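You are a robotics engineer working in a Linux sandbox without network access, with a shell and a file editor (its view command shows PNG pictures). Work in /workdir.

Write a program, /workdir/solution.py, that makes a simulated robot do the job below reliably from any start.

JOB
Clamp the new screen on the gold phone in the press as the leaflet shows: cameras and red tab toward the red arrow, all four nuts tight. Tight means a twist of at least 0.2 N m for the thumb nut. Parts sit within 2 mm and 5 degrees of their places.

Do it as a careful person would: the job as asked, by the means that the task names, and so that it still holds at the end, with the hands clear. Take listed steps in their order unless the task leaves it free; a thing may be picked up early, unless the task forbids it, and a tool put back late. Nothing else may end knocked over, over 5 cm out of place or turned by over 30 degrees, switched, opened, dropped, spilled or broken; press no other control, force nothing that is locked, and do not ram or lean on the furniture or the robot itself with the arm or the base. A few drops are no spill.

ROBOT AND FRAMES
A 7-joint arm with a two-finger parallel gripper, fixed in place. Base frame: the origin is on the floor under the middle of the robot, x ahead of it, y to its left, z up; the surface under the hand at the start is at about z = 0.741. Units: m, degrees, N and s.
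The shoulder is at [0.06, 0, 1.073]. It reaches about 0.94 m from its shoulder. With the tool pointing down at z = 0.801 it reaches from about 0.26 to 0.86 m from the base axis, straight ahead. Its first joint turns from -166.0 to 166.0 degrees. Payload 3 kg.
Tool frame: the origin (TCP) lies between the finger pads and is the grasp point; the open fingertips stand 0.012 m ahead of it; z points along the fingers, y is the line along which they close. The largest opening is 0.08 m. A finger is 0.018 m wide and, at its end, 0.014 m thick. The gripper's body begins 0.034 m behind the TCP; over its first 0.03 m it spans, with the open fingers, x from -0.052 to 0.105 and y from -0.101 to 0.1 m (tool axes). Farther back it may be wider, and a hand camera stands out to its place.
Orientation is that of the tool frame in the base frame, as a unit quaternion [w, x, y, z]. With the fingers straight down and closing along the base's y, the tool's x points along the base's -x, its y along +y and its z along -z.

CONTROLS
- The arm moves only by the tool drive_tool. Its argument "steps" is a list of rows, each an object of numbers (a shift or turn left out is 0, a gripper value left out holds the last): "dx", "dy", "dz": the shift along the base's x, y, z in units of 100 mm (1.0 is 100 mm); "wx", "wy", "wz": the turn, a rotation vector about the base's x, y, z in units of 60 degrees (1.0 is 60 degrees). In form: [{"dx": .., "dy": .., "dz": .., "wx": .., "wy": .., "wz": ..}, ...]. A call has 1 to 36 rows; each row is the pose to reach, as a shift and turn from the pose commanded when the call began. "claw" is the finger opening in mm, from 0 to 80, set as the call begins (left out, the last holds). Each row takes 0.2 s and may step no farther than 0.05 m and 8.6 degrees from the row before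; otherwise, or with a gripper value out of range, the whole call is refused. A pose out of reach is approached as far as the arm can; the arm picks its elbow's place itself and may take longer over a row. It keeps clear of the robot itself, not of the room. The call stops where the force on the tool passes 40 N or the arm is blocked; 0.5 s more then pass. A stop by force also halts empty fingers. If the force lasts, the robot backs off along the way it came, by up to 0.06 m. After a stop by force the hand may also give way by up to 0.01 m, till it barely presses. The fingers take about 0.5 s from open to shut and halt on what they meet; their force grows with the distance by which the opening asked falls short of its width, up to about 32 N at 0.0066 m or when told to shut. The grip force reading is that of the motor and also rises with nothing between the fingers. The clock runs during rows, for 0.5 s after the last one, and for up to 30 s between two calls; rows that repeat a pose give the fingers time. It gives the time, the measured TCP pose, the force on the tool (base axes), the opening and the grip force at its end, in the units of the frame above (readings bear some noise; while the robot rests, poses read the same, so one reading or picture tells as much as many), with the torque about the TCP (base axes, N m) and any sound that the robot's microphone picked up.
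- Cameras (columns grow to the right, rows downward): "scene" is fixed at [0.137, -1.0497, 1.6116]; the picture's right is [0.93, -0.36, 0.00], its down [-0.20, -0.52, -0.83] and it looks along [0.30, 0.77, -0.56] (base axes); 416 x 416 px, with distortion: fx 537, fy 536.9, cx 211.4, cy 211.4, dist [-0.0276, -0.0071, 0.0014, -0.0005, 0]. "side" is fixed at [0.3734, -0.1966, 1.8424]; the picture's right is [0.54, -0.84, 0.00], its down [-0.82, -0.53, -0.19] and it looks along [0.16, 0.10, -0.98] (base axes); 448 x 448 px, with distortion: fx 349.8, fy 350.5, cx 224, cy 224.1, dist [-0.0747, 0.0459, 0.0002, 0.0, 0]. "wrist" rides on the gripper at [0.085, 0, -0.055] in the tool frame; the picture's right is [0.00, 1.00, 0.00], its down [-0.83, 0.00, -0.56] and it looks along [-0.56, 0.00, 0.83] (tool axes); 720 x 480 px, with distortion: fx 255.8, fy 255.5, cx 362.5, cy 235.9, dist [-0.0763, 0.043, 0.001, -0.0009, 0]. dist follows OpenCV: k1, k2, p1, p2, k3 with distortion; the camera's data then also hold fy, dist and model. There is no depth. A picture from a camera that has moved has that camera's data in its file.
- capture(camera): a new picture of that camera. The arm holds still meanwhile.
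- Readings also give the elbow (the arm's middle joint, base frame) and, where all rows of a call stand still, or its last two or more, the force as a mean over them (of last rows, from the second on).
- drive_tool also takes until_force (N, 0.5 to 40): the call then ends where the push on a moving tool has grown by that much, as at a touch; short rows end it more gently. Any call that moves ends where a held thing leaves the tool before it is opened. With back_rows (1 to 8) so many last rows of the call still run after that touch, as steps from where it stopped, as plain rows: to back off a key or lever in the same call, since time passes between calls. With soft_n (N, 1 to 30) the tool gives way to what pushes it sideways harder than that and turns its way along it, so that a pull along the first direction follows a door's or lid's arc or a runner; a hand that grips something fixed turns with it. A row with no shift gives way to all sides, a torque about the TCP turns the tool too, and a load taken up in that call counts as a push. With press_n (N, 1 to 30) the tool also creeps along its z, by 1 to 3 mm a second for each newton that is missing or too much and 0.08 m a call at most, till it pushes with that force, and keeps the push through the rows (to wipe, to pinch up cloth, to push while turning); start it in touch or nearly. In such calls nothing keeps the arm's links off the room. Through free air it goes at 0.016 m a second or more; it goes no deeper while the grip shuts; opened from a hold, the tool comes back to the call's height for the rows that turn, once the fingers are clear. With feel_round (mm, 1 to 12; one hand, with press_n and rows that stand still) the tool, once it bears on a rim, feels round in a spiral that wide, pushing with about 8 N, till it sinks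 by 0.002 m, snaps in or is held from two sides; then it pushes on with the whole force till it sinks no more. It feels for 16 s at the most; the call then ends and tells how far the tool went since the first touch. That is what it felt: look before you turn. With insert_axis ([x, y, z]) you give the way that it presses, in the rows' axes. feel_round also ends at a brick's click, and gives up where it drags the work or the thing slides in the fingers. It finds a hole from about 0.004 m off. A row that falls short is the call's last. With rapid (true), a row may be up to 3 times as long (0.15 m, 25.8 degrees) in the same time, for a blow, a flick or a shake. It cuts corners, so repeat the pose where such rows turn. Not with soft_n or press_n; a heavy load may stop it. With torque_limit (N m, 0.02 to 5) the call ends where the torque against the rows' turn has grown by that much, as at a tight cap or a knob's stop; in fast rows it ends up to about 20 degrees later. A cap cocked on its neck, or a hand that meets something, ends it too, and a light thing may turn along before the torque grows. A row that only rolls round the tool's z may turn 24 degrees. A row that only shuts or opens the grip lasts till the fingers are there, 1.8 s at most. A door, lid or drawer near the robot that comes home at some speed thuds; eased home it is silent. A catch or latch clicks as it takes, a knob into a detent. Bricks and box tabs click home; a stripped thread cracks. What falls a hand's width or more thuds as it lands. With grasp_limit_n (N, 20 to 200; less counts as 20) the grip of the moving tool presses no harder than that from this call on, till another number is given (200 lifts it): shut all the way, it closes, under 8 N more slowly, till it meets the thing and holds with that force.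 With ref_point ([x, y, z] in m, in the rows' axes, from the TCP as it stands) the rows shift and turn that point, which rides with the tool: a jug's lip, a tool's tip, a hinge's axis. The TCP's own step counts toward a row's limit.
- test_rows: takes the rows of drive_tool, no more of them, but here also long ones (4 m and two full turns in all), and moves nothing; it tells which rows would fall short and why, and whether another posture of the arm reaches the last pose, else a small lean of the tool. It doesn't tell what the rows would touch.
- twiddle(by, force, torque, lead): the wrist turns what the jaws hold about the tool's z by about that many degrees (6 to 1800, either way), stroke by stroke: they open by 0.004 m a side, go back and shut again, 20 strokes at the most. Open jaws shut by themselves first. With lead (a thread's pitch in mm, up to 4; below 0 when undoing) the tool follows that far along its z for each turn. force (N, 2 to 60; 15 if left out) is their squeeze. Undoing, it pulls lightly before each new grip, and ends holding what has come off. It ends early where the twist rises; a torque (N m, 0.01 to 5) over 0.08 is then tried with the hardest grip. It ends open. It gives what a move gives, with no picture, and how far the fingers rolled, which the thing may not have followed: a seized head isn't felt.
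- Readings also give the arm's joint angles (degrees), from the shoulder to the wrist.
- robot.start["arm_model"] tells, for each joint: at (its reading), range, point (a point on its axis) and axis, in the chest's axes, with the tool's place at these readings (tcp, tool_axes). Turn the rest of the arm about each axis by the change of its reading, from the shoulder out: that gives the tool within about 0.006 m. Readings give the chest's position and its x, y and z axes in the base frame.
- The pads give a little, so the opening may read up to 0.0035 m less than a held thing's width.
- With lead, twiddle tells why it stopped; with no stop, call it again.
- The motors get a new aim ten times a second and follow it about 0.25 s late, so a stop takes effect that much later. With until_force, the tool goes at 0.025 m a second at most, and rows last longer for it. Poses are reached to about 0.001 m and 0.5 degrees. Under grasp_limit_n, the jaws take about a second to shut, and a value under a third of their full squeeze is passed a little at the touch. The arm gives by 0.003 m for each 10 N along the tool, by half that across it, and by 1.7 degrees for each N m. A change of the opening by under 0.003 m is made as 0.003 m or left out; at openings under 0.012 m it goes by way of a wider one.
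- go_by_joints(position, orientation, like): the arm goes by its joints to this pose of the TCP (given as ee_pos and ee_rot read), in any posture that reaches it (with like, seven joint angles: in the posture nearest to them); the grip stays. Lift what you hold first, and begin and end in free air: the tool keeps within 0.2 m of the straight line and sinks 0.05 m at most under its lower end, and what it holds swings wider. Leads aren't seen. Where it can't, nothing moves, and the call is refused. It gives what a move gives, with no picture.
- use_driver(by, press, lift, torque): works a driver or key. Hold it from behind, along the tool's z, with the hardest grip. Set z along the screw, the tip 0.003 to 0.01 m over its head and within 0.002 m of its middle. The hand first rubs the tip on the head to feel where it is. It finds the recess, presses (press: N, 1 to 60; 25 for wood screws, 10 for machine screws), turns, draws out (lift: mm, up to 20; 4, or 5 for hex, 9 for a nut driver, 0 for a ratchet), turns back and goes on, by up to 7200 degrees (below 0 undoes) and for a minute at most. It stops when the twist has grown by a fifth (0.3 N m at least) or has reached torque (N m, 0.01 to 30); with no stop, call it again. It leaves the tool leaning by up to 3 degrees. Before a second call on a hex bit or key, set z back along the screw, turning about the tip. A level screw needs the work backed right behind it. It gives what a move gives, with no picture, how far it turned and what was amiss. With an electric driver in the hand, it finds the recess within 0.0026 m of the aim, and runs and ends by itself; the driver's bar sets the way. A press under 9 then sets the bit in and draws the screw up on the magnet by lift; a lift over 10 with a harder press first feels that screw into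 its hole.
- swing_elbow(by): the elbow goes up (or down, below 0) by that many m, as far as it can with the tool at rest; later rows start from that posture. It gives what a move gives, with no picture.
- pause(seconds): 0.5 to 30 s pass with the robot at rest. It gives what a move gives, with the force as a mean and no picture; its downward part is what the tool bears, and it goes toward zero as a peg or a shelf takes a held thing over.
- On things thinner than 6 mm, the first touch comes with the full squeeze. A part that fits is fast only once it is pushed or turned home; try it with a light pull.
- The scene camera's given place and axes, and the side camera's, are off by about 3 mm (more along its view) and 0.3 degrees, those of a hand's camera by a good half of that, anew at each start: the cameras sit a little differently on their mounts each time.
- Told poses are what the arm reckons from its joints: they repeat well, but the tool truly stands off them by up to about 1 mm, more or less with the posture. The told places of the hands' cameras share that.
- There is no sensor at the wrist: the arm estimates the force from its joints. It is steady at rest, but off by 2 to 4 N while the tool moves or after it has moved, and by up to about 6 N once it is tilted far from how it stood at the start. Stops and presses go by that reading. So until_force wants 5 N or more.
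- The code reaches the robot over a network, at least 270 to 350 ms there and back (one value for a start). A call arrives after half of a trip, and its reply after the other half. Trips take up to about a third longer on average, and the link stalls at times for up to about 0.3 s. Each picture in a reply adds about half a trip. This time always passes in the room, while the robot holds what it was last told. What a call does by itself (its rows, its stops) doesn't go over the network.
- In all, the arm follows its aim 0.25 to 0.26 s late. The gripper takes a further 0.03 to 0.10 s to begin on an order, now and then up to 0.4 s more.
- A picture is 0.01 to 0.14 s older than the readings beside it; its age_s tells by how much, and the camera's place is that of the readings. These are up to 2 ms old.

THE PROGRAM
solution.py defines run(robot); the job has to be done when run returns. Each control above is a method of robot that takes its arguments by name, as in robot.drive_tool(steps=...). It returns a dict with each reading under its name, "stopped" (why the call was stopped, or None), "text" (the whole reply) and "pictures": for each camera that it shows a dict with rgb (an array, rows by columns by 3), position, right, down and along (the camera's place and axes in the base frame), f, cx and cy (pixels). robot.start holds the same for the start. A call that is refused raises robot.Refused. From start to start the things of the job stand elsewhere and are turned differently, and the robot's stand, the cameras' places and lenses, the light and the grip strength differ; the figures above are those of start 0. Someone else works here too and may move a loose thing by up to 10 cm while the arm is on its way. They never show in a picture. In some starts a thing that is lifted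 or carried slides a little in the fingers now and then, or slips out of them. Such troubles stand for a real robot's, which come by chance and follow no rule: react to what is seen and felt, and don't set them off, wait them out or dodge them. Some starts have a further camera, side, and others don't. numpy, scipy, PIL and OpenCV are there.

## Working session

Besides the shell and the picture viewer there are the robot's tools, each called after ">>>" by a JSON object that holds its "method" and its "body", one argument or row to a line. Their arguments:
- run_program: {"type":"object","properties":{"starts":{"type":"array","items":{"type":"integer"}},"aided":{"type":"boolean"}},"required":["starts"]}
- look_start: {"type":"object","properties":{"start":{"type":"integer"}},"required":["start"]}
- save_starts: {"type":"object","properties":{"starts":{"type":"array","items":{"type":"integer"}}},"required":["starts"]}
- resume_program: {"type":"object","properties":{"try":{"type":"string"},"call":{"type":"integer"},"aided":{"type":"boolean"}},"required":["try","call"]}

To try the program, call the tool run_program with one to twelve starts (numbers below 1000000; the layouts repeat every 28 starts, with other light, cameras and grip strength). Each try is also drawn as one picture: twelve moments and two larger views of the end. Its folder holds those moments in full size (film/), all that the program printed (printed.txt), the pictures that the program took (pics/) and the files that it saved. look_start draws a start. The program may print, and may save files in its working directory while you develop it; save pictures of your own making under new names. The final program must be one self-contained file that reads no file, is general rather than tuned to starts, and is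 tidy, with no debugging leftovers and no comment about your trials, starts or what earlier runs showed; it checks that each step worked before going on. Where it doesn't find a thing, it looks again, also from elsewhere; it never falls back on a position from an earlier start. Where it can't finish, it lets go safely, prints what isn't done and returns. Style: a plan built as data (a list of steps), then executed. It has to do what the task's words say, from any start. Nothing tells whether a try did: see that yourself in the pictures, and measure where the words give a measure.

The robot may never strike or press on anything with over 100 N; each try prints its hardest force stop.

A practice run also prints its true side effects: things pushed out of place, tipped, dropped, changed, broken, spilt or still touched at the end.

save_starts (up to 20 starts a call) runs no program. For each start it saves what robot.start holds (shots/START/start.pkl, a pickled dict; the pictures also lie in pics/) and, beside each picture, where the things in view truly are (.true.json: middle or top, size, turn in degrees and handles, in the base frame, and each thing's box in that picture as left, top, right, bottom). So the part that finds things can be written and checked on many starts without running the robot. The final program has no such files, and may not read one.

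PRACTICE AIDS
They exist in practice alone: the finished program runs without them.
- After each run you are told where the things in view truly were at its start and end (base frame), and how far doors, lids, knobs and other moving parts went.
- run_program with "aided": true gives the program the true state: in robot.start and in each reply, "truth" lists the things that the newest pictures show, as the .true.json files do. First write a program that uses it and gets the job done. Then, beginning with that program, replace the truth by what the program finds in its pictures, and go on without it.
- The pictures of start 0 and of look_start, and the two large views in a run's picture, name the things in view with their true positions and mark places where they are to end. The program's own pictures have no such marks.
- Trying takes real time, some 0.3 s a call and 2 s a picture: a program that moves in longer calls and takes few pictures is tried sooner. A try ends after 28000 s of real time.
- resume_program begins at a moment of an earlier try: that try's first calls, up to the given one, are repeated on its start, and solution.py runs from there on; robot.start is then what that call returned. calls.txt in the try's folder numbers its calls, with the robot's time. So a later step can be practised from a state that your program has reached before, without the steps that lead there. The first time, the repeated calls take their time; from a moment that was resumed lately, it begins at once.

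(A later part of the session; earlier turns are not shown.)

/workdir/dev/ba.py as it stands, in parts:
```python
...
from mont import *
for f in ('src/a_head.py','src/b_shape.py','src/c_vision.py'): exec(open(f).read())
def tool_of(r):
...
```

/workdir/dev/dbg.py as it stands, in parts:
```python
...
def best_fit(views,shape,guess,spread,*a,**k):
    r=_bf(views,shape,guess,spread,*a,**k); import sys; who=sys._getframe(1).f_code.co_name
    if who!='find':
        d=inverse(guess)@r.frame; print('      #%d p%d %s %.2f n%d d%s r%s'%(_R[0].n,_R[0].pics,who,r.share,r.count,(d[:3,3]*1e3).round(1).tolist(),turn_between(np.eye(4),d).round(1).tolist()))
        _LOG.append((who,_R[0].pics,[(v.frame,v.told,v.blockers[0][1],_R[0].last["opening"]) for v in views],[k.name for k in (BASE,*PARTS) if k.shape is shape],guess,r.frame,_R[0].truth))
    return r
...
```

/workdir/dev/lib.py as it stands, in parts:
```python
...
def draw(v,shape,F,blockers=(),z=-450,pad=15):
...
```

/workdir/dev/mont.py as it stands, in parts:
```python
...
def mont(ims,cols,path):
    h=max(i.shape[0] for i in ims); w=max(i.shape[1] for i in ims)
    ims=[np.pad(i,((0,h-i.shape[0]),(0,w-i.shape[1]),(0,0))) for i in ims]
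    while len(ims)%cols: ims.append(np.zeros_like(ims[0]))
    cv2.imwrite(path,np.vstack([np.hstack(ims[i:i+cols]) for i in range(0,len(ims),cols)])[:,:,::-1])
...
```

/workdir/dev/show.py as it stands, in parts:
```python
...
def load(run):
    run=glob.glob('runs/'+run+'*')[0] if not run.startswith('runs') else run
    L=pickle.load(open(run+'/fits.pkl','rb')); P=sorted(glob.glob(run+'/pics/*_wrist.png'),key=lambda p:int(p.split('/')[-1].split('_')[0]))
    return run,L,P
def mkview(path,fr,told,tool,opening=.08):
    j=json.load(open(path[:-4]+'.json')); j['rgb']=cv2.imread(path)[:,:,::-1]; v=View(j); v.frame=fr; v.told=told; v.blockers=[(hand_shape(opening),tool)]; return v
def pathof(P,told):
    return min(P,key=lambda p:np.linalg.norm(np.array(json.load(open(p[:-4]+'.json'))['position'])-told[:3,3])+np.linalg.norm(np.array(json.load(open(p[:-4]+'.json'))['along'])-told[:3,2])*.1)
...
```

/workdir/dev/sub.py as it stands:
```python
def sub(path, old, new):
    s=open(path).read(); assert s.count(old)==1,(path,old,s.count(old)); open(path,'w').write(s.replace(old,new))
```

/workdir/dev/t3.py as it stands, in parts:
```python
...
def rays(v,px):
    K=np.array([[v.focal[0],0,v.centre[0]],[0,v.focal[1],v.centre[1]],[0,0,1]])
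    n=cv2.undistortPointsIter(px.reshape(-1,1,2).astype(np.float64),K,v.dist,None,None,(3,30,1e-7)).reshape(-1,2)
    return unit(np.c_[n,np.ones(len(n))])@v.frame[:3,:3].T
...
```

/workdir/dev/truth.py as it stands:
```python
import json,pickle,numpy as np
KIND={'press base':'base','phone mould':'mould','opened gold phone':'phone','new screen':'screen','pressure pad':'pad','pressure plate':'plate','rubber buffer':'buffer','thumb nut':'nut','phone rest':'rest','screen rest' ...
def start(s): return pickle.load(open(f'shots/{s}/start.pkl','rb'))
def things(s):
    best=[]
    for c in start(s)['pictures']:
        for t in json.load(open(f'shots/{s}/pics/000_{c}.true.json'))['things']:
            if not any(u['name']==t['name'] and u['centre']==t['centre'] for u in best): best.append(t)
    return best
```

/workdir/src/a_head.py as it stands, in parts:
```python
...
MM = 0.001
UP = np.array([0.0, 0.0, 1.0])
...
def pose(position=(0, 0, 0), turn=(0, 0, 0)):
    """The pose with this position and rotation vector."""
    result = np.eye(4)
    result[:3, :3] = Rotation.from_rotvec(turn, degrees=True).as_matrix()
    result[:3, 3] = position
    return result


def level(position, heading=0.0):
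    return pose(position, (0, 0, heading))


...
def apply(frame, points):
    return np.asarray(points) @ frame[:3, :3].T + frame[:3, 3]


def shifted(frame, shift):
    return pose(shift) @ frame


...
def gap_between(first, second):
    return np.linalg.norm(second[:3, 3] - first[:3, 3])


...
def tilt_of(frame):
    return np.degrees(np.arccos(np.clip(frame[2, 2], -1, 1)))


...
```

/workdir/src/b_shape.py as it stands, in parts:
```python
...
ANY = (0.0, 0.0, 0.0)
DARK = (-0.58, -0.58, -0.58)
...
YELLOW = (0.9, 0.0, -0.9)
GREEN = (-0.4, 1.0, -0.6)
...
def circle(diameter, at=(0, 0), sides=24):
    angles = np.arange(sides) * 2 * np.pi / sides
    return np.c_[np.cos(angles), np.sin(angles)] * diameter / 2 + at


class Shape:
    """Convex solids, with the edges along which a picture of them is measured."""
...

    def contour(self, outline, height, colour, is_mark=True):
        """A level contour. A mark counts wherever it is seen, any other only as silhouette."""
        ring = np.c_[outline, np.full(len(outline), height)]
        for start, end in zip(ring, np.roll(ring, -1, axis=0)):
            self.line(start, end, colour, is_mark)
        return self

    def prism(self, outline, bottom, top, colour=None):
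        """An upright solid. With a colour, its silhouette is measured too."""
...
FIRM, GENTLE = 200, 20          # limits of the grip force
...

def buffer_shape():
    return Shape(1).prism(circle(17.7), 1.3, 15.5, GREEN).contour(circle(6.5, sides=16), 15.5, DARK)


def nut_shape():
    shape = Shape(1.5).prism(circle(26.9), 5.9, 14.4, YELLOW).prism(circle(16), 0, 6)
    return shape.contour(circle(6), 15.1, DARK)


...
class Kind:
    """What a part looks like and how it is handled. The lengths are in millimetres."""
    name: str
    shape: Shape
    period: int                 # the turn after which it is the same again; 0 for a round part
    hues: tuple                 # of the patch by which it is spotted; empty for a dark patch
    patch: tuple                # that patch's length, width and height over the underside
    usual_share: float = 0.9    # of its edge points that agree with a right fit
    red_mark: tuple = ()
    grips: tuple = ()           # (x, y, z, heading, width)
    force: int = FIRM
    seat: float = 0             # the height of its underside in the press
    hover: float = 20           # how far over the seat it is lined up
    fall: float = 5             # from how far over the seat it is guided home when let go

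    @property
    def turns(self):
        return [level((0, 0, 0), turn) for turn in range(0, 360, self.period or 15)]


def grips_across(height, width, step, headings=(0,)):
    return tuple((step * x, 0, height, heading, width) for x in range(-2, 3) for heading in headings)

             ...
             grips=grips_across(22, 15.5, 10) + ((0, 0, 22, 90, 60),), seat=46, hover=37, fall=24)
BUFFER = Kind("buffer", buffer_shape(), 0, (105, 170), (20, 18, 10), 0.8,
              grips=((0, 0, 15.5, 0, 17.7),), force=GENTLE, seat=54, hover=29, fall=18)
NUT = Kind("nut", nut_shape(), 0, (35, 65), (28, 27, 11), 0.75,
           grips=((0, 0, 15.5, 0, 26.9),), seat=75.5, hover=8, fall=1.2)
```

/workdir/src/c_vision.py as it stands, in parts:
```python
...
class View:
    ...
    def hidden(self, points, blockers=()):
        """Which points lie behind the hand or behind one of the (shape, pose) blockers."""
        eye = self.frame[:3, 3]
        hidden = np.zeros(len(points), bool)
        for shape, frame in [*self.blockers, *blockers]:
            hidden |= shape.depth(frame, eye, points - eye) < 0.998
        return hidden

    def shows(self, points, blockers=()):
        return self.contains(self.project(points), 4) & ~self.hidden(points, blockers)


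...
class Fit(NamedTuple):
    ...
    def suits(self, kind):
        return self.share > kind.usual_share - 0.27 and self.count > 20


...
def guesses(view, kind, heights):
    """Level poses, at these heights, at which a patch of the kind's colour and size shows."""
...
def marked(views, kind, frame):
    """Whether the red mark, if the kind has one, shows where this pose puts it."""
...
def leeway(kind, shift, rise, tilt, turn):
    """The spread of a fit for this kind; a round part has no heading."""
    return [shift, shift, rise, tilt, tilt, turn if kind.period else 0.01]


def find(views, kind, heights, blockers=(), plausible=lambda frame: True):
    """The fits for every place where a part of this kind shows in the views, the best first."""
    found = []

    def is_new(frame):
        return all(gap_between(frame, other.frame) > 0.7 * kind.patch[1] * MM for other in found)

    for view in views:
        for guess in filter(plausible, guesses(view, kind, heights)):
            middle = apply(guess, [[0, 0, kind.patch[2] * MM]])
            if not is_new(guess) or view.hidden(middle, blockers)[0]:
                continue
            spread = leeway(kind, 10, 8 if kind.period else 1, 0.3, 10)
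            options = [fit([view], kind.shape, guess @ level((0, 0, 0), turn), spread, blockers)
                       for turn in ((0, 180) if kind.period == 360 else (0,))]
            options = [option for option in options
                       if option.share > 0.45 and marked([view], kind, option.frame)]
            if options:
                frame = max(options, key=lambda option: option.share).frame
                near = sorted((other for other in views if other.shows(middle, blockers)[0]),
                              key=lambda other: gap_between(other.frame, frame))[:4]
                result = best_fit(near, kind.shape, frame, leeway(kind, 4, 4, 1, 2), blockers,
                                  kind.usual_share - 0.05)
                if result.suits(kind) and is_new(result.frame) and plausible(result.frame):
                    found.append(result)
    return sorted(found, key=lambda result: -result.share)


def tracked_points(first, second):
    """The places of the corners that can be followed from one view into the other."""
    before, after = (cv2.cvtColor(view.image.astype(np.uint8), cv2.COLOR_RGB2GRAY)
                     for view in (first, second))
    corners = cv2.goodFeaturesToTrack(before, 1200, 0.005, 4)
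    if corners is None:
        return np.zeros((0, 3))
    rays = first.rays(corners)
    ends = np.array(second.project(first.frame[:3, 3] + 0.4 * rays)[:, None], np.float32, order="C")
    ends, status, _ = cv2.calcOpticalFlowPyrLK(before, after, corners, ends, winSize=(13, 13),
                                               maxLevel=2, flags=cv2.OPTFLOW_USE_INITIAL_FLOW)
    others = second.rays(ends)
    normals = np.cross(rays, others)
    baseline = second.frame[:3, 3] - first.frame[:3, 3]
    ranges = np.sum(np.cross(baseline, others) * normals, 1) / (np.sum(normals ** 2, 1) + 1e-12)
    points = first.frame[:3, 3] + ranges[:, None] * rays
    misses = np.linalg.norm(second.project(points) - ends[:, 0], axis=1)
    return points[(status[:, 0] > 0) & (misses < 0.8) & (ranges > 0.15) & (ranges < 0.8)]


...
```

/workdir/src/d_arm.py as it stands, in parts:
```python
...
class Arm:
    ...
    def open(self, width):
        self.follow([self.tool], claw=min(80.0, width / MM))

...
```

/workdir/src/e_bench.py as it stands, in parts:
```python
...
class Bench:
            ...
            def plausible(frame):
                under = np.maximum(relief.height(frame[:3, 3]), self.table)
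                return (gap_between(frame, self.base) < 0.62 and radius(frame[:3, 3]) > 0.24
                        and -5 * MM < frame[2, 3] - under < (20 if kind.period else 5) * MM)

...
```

View /workdir/view/a.png

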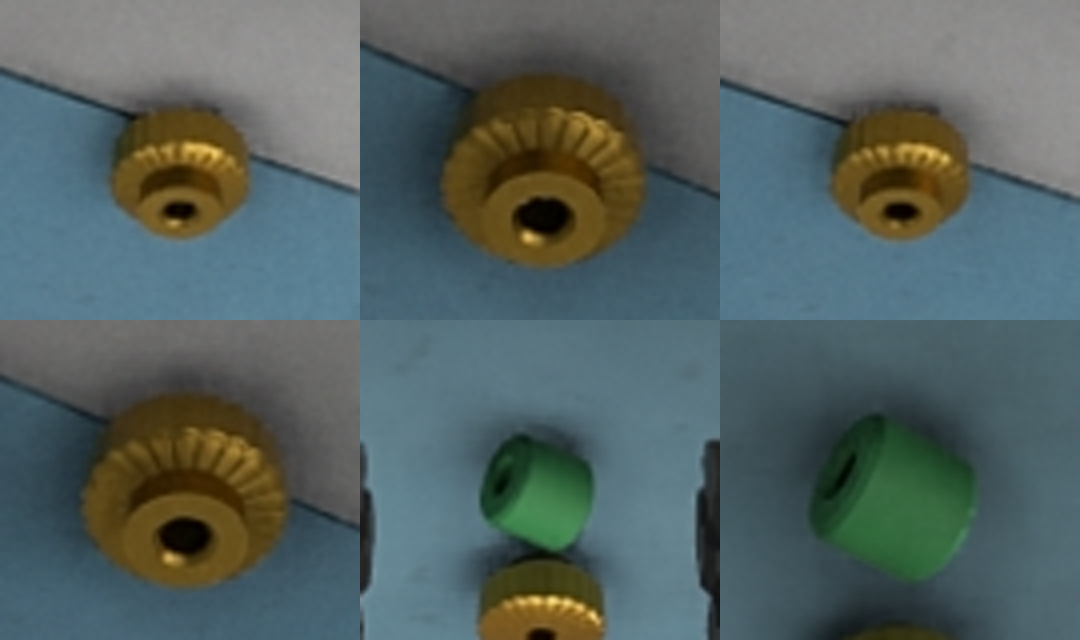

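```bash
cd /workdir && python3 - <<'E'
import sys; sys.path.insert(0,'dev')
from truth import *
print({t['name'] for s in range(28) for t in things(s)})
E
cat > dev/t15.py <<'E'
exec(open('dev/show.py').read().split("if __name__")[0])
# hub size from the upside-down nut
run,L,P=load('017')
es=[e for e in L if e[0]=='inspect' and e[3]==['nut']][-3:]
for hub in (14,14.5,15,15.5,16):
  for hole in (6,7):
    sh=Shape(1.5).prism(circle(26.9),5.9,14.4,YELLOW).prism(circle(hub),0,6).contour(circle(6),15.1,DARK).contour(circle(hub),0,ANY).contour(circle(hole),0,DARK)
    out=[]
    for e in es:
        V=[mkview(pathof(P,vv[1]),*vv) for vv in e[2]]
        t=[t for t in e[6] if t['name']=='thumb nut' and np.linalg.norm(t['centre'][:2]-e[5][:2,3])<.02][0]
        g=pose([*t['centre'][:2],.757],(180,0,0))
        r=best_fit(V,sh,g,[3,3,3,3,3,.01],enough=.97); out.append('%.2f n%d z%.1f t%.1f'%(r.share,r.count,r.frame[2,3]*1e3,tilt_of(r.frame)))
    print(hub,hole,out)
E
python3 dev/t15.py; cat dev/t14.py | head -30
```

```text
{'new screen', 'pressure plate', 'pressure pad', 'rubber buffer', 'screen rest', 'green phone', 'red phone', 'press base', 'phone rest', 'thumb nut', 'phone mould', 'opened gold phone'}
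14 6 ['0.59 n123 z757.6 t178.7', '0.59 n122 z757.7 t178.0', '0.61 n133 z757.7 t178.6']
14 7 ['0.64 n134 z757.5 t179.0', '0.62 n130 z757.4 t179.1', '0.61 n132 z757.6 t178.8']
14.5 6 ['0.60 n129 z757.3 t179.5', '0.62 n130 z756.9 t178.1', '0.60 n128 z757.5 t179.1']
14.5 7 ['0.62 n135 z757.4 t179.2', '0.63 n132 z757.0 t178.0', '0.63 n136 z757.5 t179.1']
15 6 ['0.68 n147 z757.1 t178.6', '0.66 n141 z756.9 t178.9', '0.67 n141 z757.3 t179.1']
15 7 ['0.68 n147 z757.1 t178.5', '0.67 n141 z756.9 t179.0', '0.68 n143 z757.3 t179.0']
15.5 6 ['0.71 n150 z757.0 t179.2', '0.71 n154 z756.8 t179.1', '0.69 n144 z757.2 t179.4']
15.5 7 ['0.71 n150 z757.1 t179.2', '0.71 n153 z756.8 t179.1', '0.70 n146 z757.2 t179.4']
16 6 ['0.71 n147 z757.0 t180.0', '0.74 n157 z756.7 t179.8', '0.72 n148 z757.1 t179.8']
16 7 ['0.72 n147 z756.9 t180.0', '0.75 n158 z756.8 t179.8', '0.73 n150 z757.1 t179.8']
import sys; sys.argv=['x']; __name__='x'; exec(open('dev/show.py').read())
ims=[]
for r in ('019_start3','019_start5','017','018'):
  run,L,P=load(r); P=sorted(P,key=lambda p:int(p.split('/')[-1].split('_')[0])); prev=None
  for who,n,vs,names,guess,res,truth in L:
    if who=='inspect': prev=None
    if who=='measure_held' and names[0] in('nut','buffer') and prev is None:
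        prev=1; K=KN[names[0]]
        v=mkview(P[n],*vs[0]); f=best_fit([v],K.shape,guess,[3,.2,3,.1,4,.01],(),1.01); T=inverse(vs[0][2])
        print(r[:3],n,names[0],'guess',((T@guess)[[0,2],3]*1e3).round(1),'tight',((T@res)[[0,2],3]*1e3).round(1),'free %.2f'%f.share,((T@f.frame)[[0,2],3]*1e3).round(1),'tilt %.1f'%turn_between(np.eye(4),inverse(guess)@f.frame)[1])
        if r=='019_start3' and names[0]=='nut': ims.append(draw(v,K.shape,res,z=-450,pad=25))
mont(ims,3,'view/a.png')
```

```bash
cd /workdir && python3 dev/t14.py; cat > dev/t15.py <<'E'
exec(open('dev/show.py').read().split("if __name__")[0])
run,L,P=load('017')
es=[e for e in L if e[0]=='inspect' and e[3]==['nut']][-3:]
ims=[]
for nm,sh in (('a',Shape(1.5).prism(circle(26.9),5.9,14.4,YELLOW).prism(circle(16),0,6).contour(circle(6),15.1,DARK).contour(circle(16),0,ANY).contour(circle(6.5),0,DARK)),
           ('b',Shape(1.5).prism(circle(26.9),6.9,14.4,YELLOW).prism(circle(16),0,7).contour(circle(6),15.1,DARK).contour(circle(16),0,ANY,False).contour(circle(6.2),0,DARK))):
    for e in es[:1]:
        V=[mkview(pathof(P,vv[1]),*vv) for vv in e[2]]
        t=[t for t in e[6] if t['name']=='thumb nut' and np.linalg.norm(t['centre'][:2]-e[5][:2,3])<.02][0]
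        g=pose([*t['centre'][:2],.757],(180,0,0))
        r=best_fit(V,sh,g,[3,3,3,3,3,.01],enough=.97); print(nm,'%.2f n%d z%.1f t%.1f'%(r.share,r.count,r.frame[2,3]*1e3,tilt_of(r.frame)))
        ims+=[draw(v,sh,r.frame,z=-450) for v in V]
mont(ims,2,'view/a.png')
E
python3 dev/t15.py
```

```text
019 27 buffer guess [ 2.7 17.2] tight [ 2.5 17.2] free 0.71 [ 3.6 16.3] tilt 1.7
019 70 buffer guess [-0.9 15.5] tight [-1.  15.5] free 0.89 [-1.7 16.2] tilt 0.9
019 75 buffer guess [ 0.2 15.5] tight [ 0.  15.5] free 0.80 [ 0.4 15.5] tilt 1.6
019 80 buffer guess [-0.  15.8] tight [-0.1 15.9] free 0.82 [-0.4 16.2] tilt 1.2
019 85 buffer guess [ 0.4 15.6] tight [ 0.3 15.6] free 0.95 [-0.1 15.9] tilt 0.0
019 90 nut guess [-0.2 15.6] tight [ 0.4 15.6] free 0.91 [-1.7 16.9] tilt -0.2
019 109 nut guess [ 0.6 15.3] tight [ 0.1 15.3] free 0.93 [-0.  15.4] tilt -0.4
019 114 nut guess [-0.4 15.8] tight [-0.2 15.8] free 1.00 [-0.3 15.8] tilt -0.1
019 119 nut guess [-0.1 15.6] tight [-0.3 15.6] free 1.00 [-1.7 16.4] tilt -0.4
019 124 nut guess [ 0.7 15.7] tight [ 0.6 15.7] free 0.98 [-0.1 16.1] tilt -0.2
019 102 buffer guess [ 0.  15.3] tight [-0.7 15.2] free 0.93 [-0.5 15.1] tilt -0.6
017 17 buffer guess [-0.4 16.1] tight [-0.5 16.1] free 0.95 [-0.9 16.4] tilt 0.4
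017 50 buffer guess [-0.  15.7] tight [-0.5 15.7] free 0.88 [-0.8 15.9] tilt 0.3
017 59 buffer guess [-0.6 16.2] tight [-0.9 16.2] free 0.87 [-0.8 16.3] tilt 1.1
017 64 buffer guess [ 0.5 15.4] tight [ 0.5 15.4] free 0.97 [ 0.4 15.5] tilt 0.2
017 69 buffer guess [-0.2 15.5] tight [-0.7 15.5] free 1.00 [-0.6 15.4] tilt -0.3
017 74 nut guess [ 1. 15.] tight [ 0.6 15. ] free 1.00 [ 0.4 15.1] tilt -0.5
017 99 nut guess [-0.8 17. ] tight [-1. 17.] free 0.49 [ 0.1 14.4] tilt -5.1
017 111 nut guess [-0.  16.3] tight [-2.5 16.3] free 0.42 [ 1.6 15.9] tilt -3.9
017 123 nut guess [-0.2 16.6] tight [-0.4 16.6] free 0.49 [ 0.6 14.2] tilt -5.3
018 17 nut guess [ 0.1 15.5] tight [-0.3 15.5] free 0.91 [-0.8 15.8] tilt -0.5
018 21 nut guess [-0.5 16.1] tight [-0.5 16.1] free 1.00 [-0.9 16.3] tilt -0.6
018 25 nut guess [ 0.5 15.1] tight [ 0.  15.1] free 1.00 [ 0.6 14.8] tilt -0.5
018 29 nut guess [-0.1 16. ] tight [-0.3 16. ] free 1.00 [-0.2 15.9] tilt -0.5
018 33 nut guess [ 0.1 15.5] tight [-0.1 15.5] free 0.93 [-0.2 15.6] tilt -0.6
018 37 nut guess [ 0.4 15.5] tight [ 0.3 15.5] free 1.00 [ 0.5 15.4] tilt 0.0
018 41 nut guess [-0.1 15.3] tight [-0.3 15.3] free 1.00 [-0.6 15.5] tilt -0.4
018 45 nut guess [ 0.5 15.8] tight [-0.4 15.8] free 1.00 [-0.4 15.8] tilt -0.6
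018 49 nut guess [-0.8 15.8] tight [-1.1 15.8] free 0.93 [-1.2 15.9] tilt -0.8
018 60 nut guess [ 0.5 15.5] tight [ 0.4 15.5] free 0.89 [-0.4 16. ] tilt -0.6
018 64 nut guess [ 0.  15.5] tight [-0.5 15.5] free 1.00 [-0.1 15.3] tilt -0.5
018 68 nut guess [-0.5 15.2] tight [-1.1 15.2] free 1.00 [-0.5 14.8] tilt -0.6
018 72 nut guess [-0.3 15.1] tight [-0.7 15.1] free 0.98 [ 0.2 14.6] tilt -0.7
018 76 nut guess [-0.2 13.5] tight [-0.9 13.5] free 1.00 [-0.3 13.2] tilt -0.5
018 80 nut guess [-0.  14.1] tight [-0.1 14.1] free 1.00 [ 0.2 13.8] tilt -0.8
018 84 nut guess [ 0.7 13.3] tight [ 0.1 13.3] free 1.00 [ 0.7 12.9] tilt -0.8
018 88 nut guess [ 0.1 13.9] tight [-0.1 13.9] free 0.98 [ 0.7 13.4] tilt -0.5
a 0.71 n146 z756.9 t180.0
b 0.68 n114 z757.7 t177.9
```

View /workdir/view/a.png

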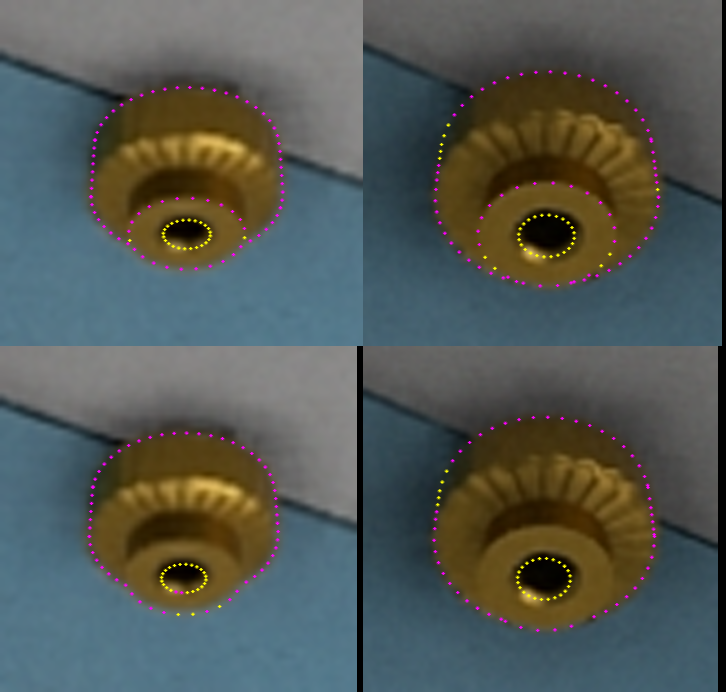

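```bash
cd /workdir && cp -r src src_v1 && python3 - <<'E'
import sys; sys.path.insert(0,'dev')
from sub import sub
b='src/b_shape.py'
sub(b,'''    def contour(self, outline, height, colour, is_mark=True):
        """A level contour. A mark counts wherever it is seen, any other only as silhouette."""
''','''    def contour(self, outline, height, colour, is_mark=True):
        """A level contour, counter-clockwise as it is seen.

        A mark counts wherever it shows, any other contour only as silhouette.
        """
''')
sub(b,'''def buffer_shape():
    return Shape(1).prism(circle(17.7), 1.3, 15.5, GREEN).contour(circle(6.5, sides=16), 15.5, DARK)
''','''def buffer_shape():
    shape, hole = Shape(1).prism(circle(17.7), 1.3, 15.5, GREEN), circle(6.5, sides=16)
    return shape.contour(hole, 15.5, DARK).contour(hole[::-1], 1.3, DARK)
''')
sub(b,'''    return shape.contour(circle(6), 15.1, DARK)
''','''    return shape.contour(circle(6), 15.1, DARK).contour(circle(6.3)[::-1], 0, DARK)
''')
sub(b,'''    red_mark: tuple = ()
''','''    red_mark: tuple = ()
    tilts: tuple = ()           # at which a round part can come to rest after a fall
''')
sub(b,'''        return [level((0, 0, 0), turn) for turn in range(0, 360, self.period or 15)]
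''','''        return [level((0, 0, 0), turn) for turn in range(0, 360, self.period or 15)]

    def middle(self, frame):
        return apply(frame, self.patch[2] * MM * UP)
''')
sub(b,'''(20, 18, 10), 0.8,
''','''(20, 18, 9), 0.8, tilts=(90,),
''')
sub(b,'''(28, 27, 11), 0.75,
           grips=((0, 0, 15.5, 0, 26.9),), seat''','''(28, 21, 10), 0.75, tilts=(47, 90, 180),
           grips=((0, 0, 15.5, 0, 26.9),), force=GENTLE, seat''')
c='src/c_vision.py'
s=open(c).read()
a=s.index('def find(views'); e=s.index('def tracked_points')
s=s[:a]+'''def level_pose(view, kind, guess, blockers):
    """The pose near the guess at which a part that lies flat shows in one view, or None."""
    spread = leeway(kind, 10, 8 if kind.period else 1, 0.3, 10)
    fits = [fit([view], kind.shape, guess @ level((0, 0, 0), turn), spread, blockers)
            for turn in ((0, 180) if kind.period == 360 else (0,))]
    fits = [result for result in fits if result.share > 0.45 and marked([view], kind, result.frame)]
    return max(fits, key=lambda result: result.share).frame if fits else None


def fallen_pose(views, kind, guess, blockers):
    """The pose near the guess at which a part that may lie anyhow shows in the views, or None."""
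    if kind.period:
        turns = [level((0, 0, 0), turn) @ pose(turn=tilt) for turn in range(0, kind.period, 180)
                 for tilt in ((0, 0, 0), (15, 0, 0), (-15, 0, 0), (0, 8, 0), (0, -8, 0))]
    else:
        turns = [level((0, 0, 0), turn) @ pose(turn=(0, tilt, 0)) for tilt in (0, *kind.tilts)
                 for turn in range(0, 360, 30 if tilt % 180 else 360)]
    fits = []
    for turn in turns:
        frame = shifted(guess @ turn, kind.middle(guess) - kind.middle(guess @ turn))
        bottom = apply(frame, np.vstack(kind.shape.corners))[:, 2].min()
        fits.append(fit(views, kind.shape, shifted(frame, (guess[2, 3] - bottom) * UP),
                        leeway(kind, 8, 5, 8, 6), blockers, (12, 8, 5, 3, 2)))
    fits = [result for result in fits if result.count > 20 and marked(views, kind, result.frame)]
    return max(fits, key=lambda result: result.share).frame if fits else None


def find(views, kind, heights, blockers=(), plausible=lambda frame: True, fallen=False):
    """The fits for every place where a part of this kind shows in the views, the best first."""
    found, tried = [], []

    def is_new(frame):
        return all(np.linalg.norm(kind.middle(frame) - kind.middle(other.frame))
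                   > 0.7 * kind.patch[1] * MM for other in found)

    for view in views:
        for guess in filter(plausible, guesses(view, kind, heights)):
            middle = kind.middle(guess)[None]
            if not is_new(guess) or view.hidden(middle, blockers)[0]:
                continue
            near = sorted((other for other in views if other.shows(middle, blockers)[0]),
                          key=lambda other: gap_between(other.frame, guess))[:4]
            if not fallen:
                frame = level_pose(view, kind, guess, blockers)
            elif len(near) > 1 and all(gap_between(guess, other) > 8 * MM for other in tried):
                tried.append(guess)
                frame = fallen_pose(near[:3], kind, guess, blockers)
            else:
                continue
            if frame is not None:
                result = best_fit(near, kind.shape, frame, leeway(kind, 4, 4, 4 if fallen else 1, 2),
                                  blockers, kind.usual_share - 0.05)
                if result.suits(kind) and is_new(result.frame) and plausible(result.frame):
                    found.append(result)
    return sorted(found, key=lambda result: -result.share)


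'''+s[e:]
open(c,'w').write(s)
E
cat > dev/t16.py <<'E'
exec(open('dev/show.py').read().split("if __name__")[0])
_f=fit; LOG=[]
def fit(*a,**k):
    r=_f(*a,**k); LOG.append(r); return r
for r,K,idx in (('017',NUT,None),('019_start5',BUFFER,None),('019_start3',NUT,None),('019_start3',BUFFER,None),('018',NUT,None)):
  run,L,P=load(r)
  for e in [e for e in L if e[0]=='inspect' and e[3]==[K.name]][-6:]:
    V=[mkview(pathof(P,vv[1]),*vv) for vv in e[2]]
    t=[t for t in e[6] if K.name in t['name'] and np.linalg.norm(t['centre'][:2]-e[5][:2,3])<.02][0]
    t0=time.time(); LOG.clear()
    b=best_fit(V,K.shape,e[4],leeway(K,3,1.5,4,2),(),K.usual_share-.05)
    F=find(V,K,[.7415],(),lambda f:gap_between(f,e[4])<.025,True)
    cl={}
    for x in LOG:
        if x.count>20: k=int(round(tilt_of(x.frame)/45)*45); cl[k]=max(cl.get(k,0),round(float(x.share),2))
    print(r,e[1],K.name,'true tilt',t['tilt'],'plain %.2f z%.1f'%(b.share,b.frame[2,3]*1e3),[(round(f.share,2),f.count,round(tilt_of(f.frame)),((K.middle(f.frame)-t['centre'])*1e3).round(0).tolist()) for f in F],cl,'%.1fs'%(time.time()-t0))
E
python3 dev/t16.py | sed 's/np.float64//g;s/np.int64//g'
```

```text
017 73 nut true tilt 0 plain 0.96 z742.0 [((0.97), (157), 1, [-0.0, -1.0, 3.0])] {0: 0.98, 45: 0.4, 90: 0.6, 180: 0.6} 1.2s
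017 78 nut true tilt 0 plain 0.99 z741.8 [((0.98), (162), 1, [0.0, 1.0, 3.0])] {0: 0.99, 45: 0.44, 90: 0.61, 180: 0.59} 1.2s
017 88 nut true tilt 0 plain 0.96 z740.0 [((0.98), (157), 1, [0.0, -0.0, 3.0])] {0: 0.98, 45: 0.44, 90: 0.52, 180: 0.65} 1.3s
017 98 nut true tilt 180 plain 0.68 z737.9 [((0.89), (143), 177, [1.0, -0.0, -3.0])] {0: 0.68, 45: 0.61, 90: 0.6, 135: 0.51, 180: 0.89} 1.5s
017 110 nut true tilt 180 plain 0.59 z738.0 [((0.92), (147), 177, [1.0, -0.0, -3.0])] {0: 0.62, 45: 0.59, 90: 0.61, 135: 0.52, 180: 0.92} 1.8s
017 122 nut true tilt 180 plain 0.60 z738.0 [((0.86), (138), 177, [1.0, 0.0, -3.0])] {0: 0.62, 45: 0.61, 90: 0.6, 135: 0.53, 180: 0.86} 1.5s
019_start5 101 buffer true tilt 0 plain 0.99 z741.5 [((1.0), (199), 1, [0.0, -0.0, 1.0])] {0: 0.99, 90: 0.68} 0.7s
019_start5 106 buffer true tilt 90 plain 0.28 z741.1 [((0.91), (168), 90, [1.0, 1.0, -1.0])] {0: 0.28, 45: 0.49, 90: 0.91} 1.0s
019_start5 116 buffer true tilt 90 plain 0.31 z741.2 [((0.93), (174), 94, [1.0, 1.0, -0.0])] {0: 0.31, 90: 0.93, 45: 0.56, 135: 0.56} 1.6s
019_start5 126 buffer true tilt 90 plain 0.31 z740.8 [((0.91), (184), 96, [2.0, 2.0, -2.0])] {0: 0.31, 45: 0.6, 90: 0.91, 135: 0.6} 1.7s
019_start5 142 buffer true tilt 90 plain 0.30 z740.9 [((0.89), (166), 95, [1.0, 1.0, -1.0])] {0: 0.3, 45: 0.6, 90: 0.9, 135: 0.6} 1.0s
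019_start5 158 buffer true tilt 90 plain 0.28 z741.0 [((0.91), (169), 94, [1.0, 1.0, -1.0])] {0: 0.28, 90: 0.92, 45: 0.52, 135: 0.53} 1.0s
019_start3 89 nut true tilt 0 plain 0.93 z743.2 [((0.93), (149), 2, [-2.0, -2.0, 4.0])] {0: 0.94, 45: 0.46, 90: 0.56, 180: 0.62} 1.2s
019_start3 108 nut true tilt 0 plain 0.96 z741.9 [((0.96), (153), 1, [-0.0, 0.0, 3.0])] {0: 0.96, 45: 0.46, 90: 0.4, 180: 0.6} 1.9s
019_start3 113 nut true tilt 0 plain 1.00 z740.0 [((1.0), (161), 1, [0.0, 0.0, 3.0])] {0: 1.0, 45: 0.36, 90: 0.54, 180: 0.68} 2.4s
019_start3 118 nut true tilt 0 plain 0.94 z742.8 [((0.94), (150), 2, [-1.0, -1.0, 4.0])] {0: 0.94, 45: 0.36, 90: 0.58, 180: 0.65} 2.4s
019_start3 123 nut true tilt 0 plain 0.86 z742.5 [((0.85), (143), 2, [0.0, -1.0, 4.0])] {0: 0.86, 45: 0.36, 90: 0.34, 180: 0.48} 1.3s
019_start3 16 buffer true tilt 0 plain 0.95 z742.1 [((0.95), (177), 2, [-0.0, -0.0, 1.0])] {0: 0.95, 90: 0.61} 0.7s
019_start3 26 buffer true tilt 0 plain 0.99 z741.8 [((0.99), (186), 2, [-0.0, -0.0, 1.0])] {0: 0.99, 90: 0.61} 0.7s
019_start3 69 buffer true tilt 0 plain 0.97 z741.1 [((0.98), (185), 2, [-1.0, -1.0, 2.0])] {0: 0.98, 90: 0.69} 0.8s
019_start3 74 buffer true tilt 0 plain 1.00 z741.9 [((0.99), (183), 1, [0.0, 0.0, 1.0])] {0: 1.0, 90: 0.72} 1.1s
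019_start3 79 buffer true tilt 0 plain 0.99 z742.3 [((1.0), (190), 1, [-1.0, 0.0, 1.0])] {0: 1.0, 90: 0.68} 1.1s
019_start3 84 buffer true tilt 0 plain 0.99 z742.5 [((0.99), (187), 2, [-1.0, -0.0, 2.0])] {0: 0.99, 90: 0.68} 1.1s
018 67 nut true tilt 0 plain 0.95 z741.4 [((0.95), (155), 1, [1.0, -0.0, 2.0])] {0: 0.96, 45: 0.36, 90: 0.52, 180: 0.58} 2.0s
018 71 nut true tilt 0 plain 0.97 z740.8 [((0.97), (156), 0, [1.0, -0.0, 2.0])] {0: 0.98, 45: 0.44, 90: 0.54, 180: 0.59} 1.4s
018 75 nut true tilt 0 plain 0.99 z739.3 [((0.99), (167), 1, [1.0, -0.0, 2.0])] {0: 1.0, 45: 0.5, 90: 0.56, 135: 0.36, 180: 0.65} 1.9s
018 79 nut true tilt 0 plain 0.96 z741.1 [((0.95), (160), 0, [1.0, 0.0, 2.0])] {0: 0.97, 45: 0.37, 90: 0.59, 180: 0.62} 2.1s
018 83 nut true tilt 0 plain 0.81 z743.2 [((0.8), (128), 4, [-1.0, -1.0, 5.0])] {0: 0.81, 45: 0.33, 90: 0.59, 180: 0.6} 1.8s
018 87 nut true tilt 0 plain 0.96 z741.1 [((0.94), (160), 0, [0.0, 0.0, 2.0])] {0: 0.96, 45: 0.41, 90: 0.55, 180: 0.61} 1.3s
```

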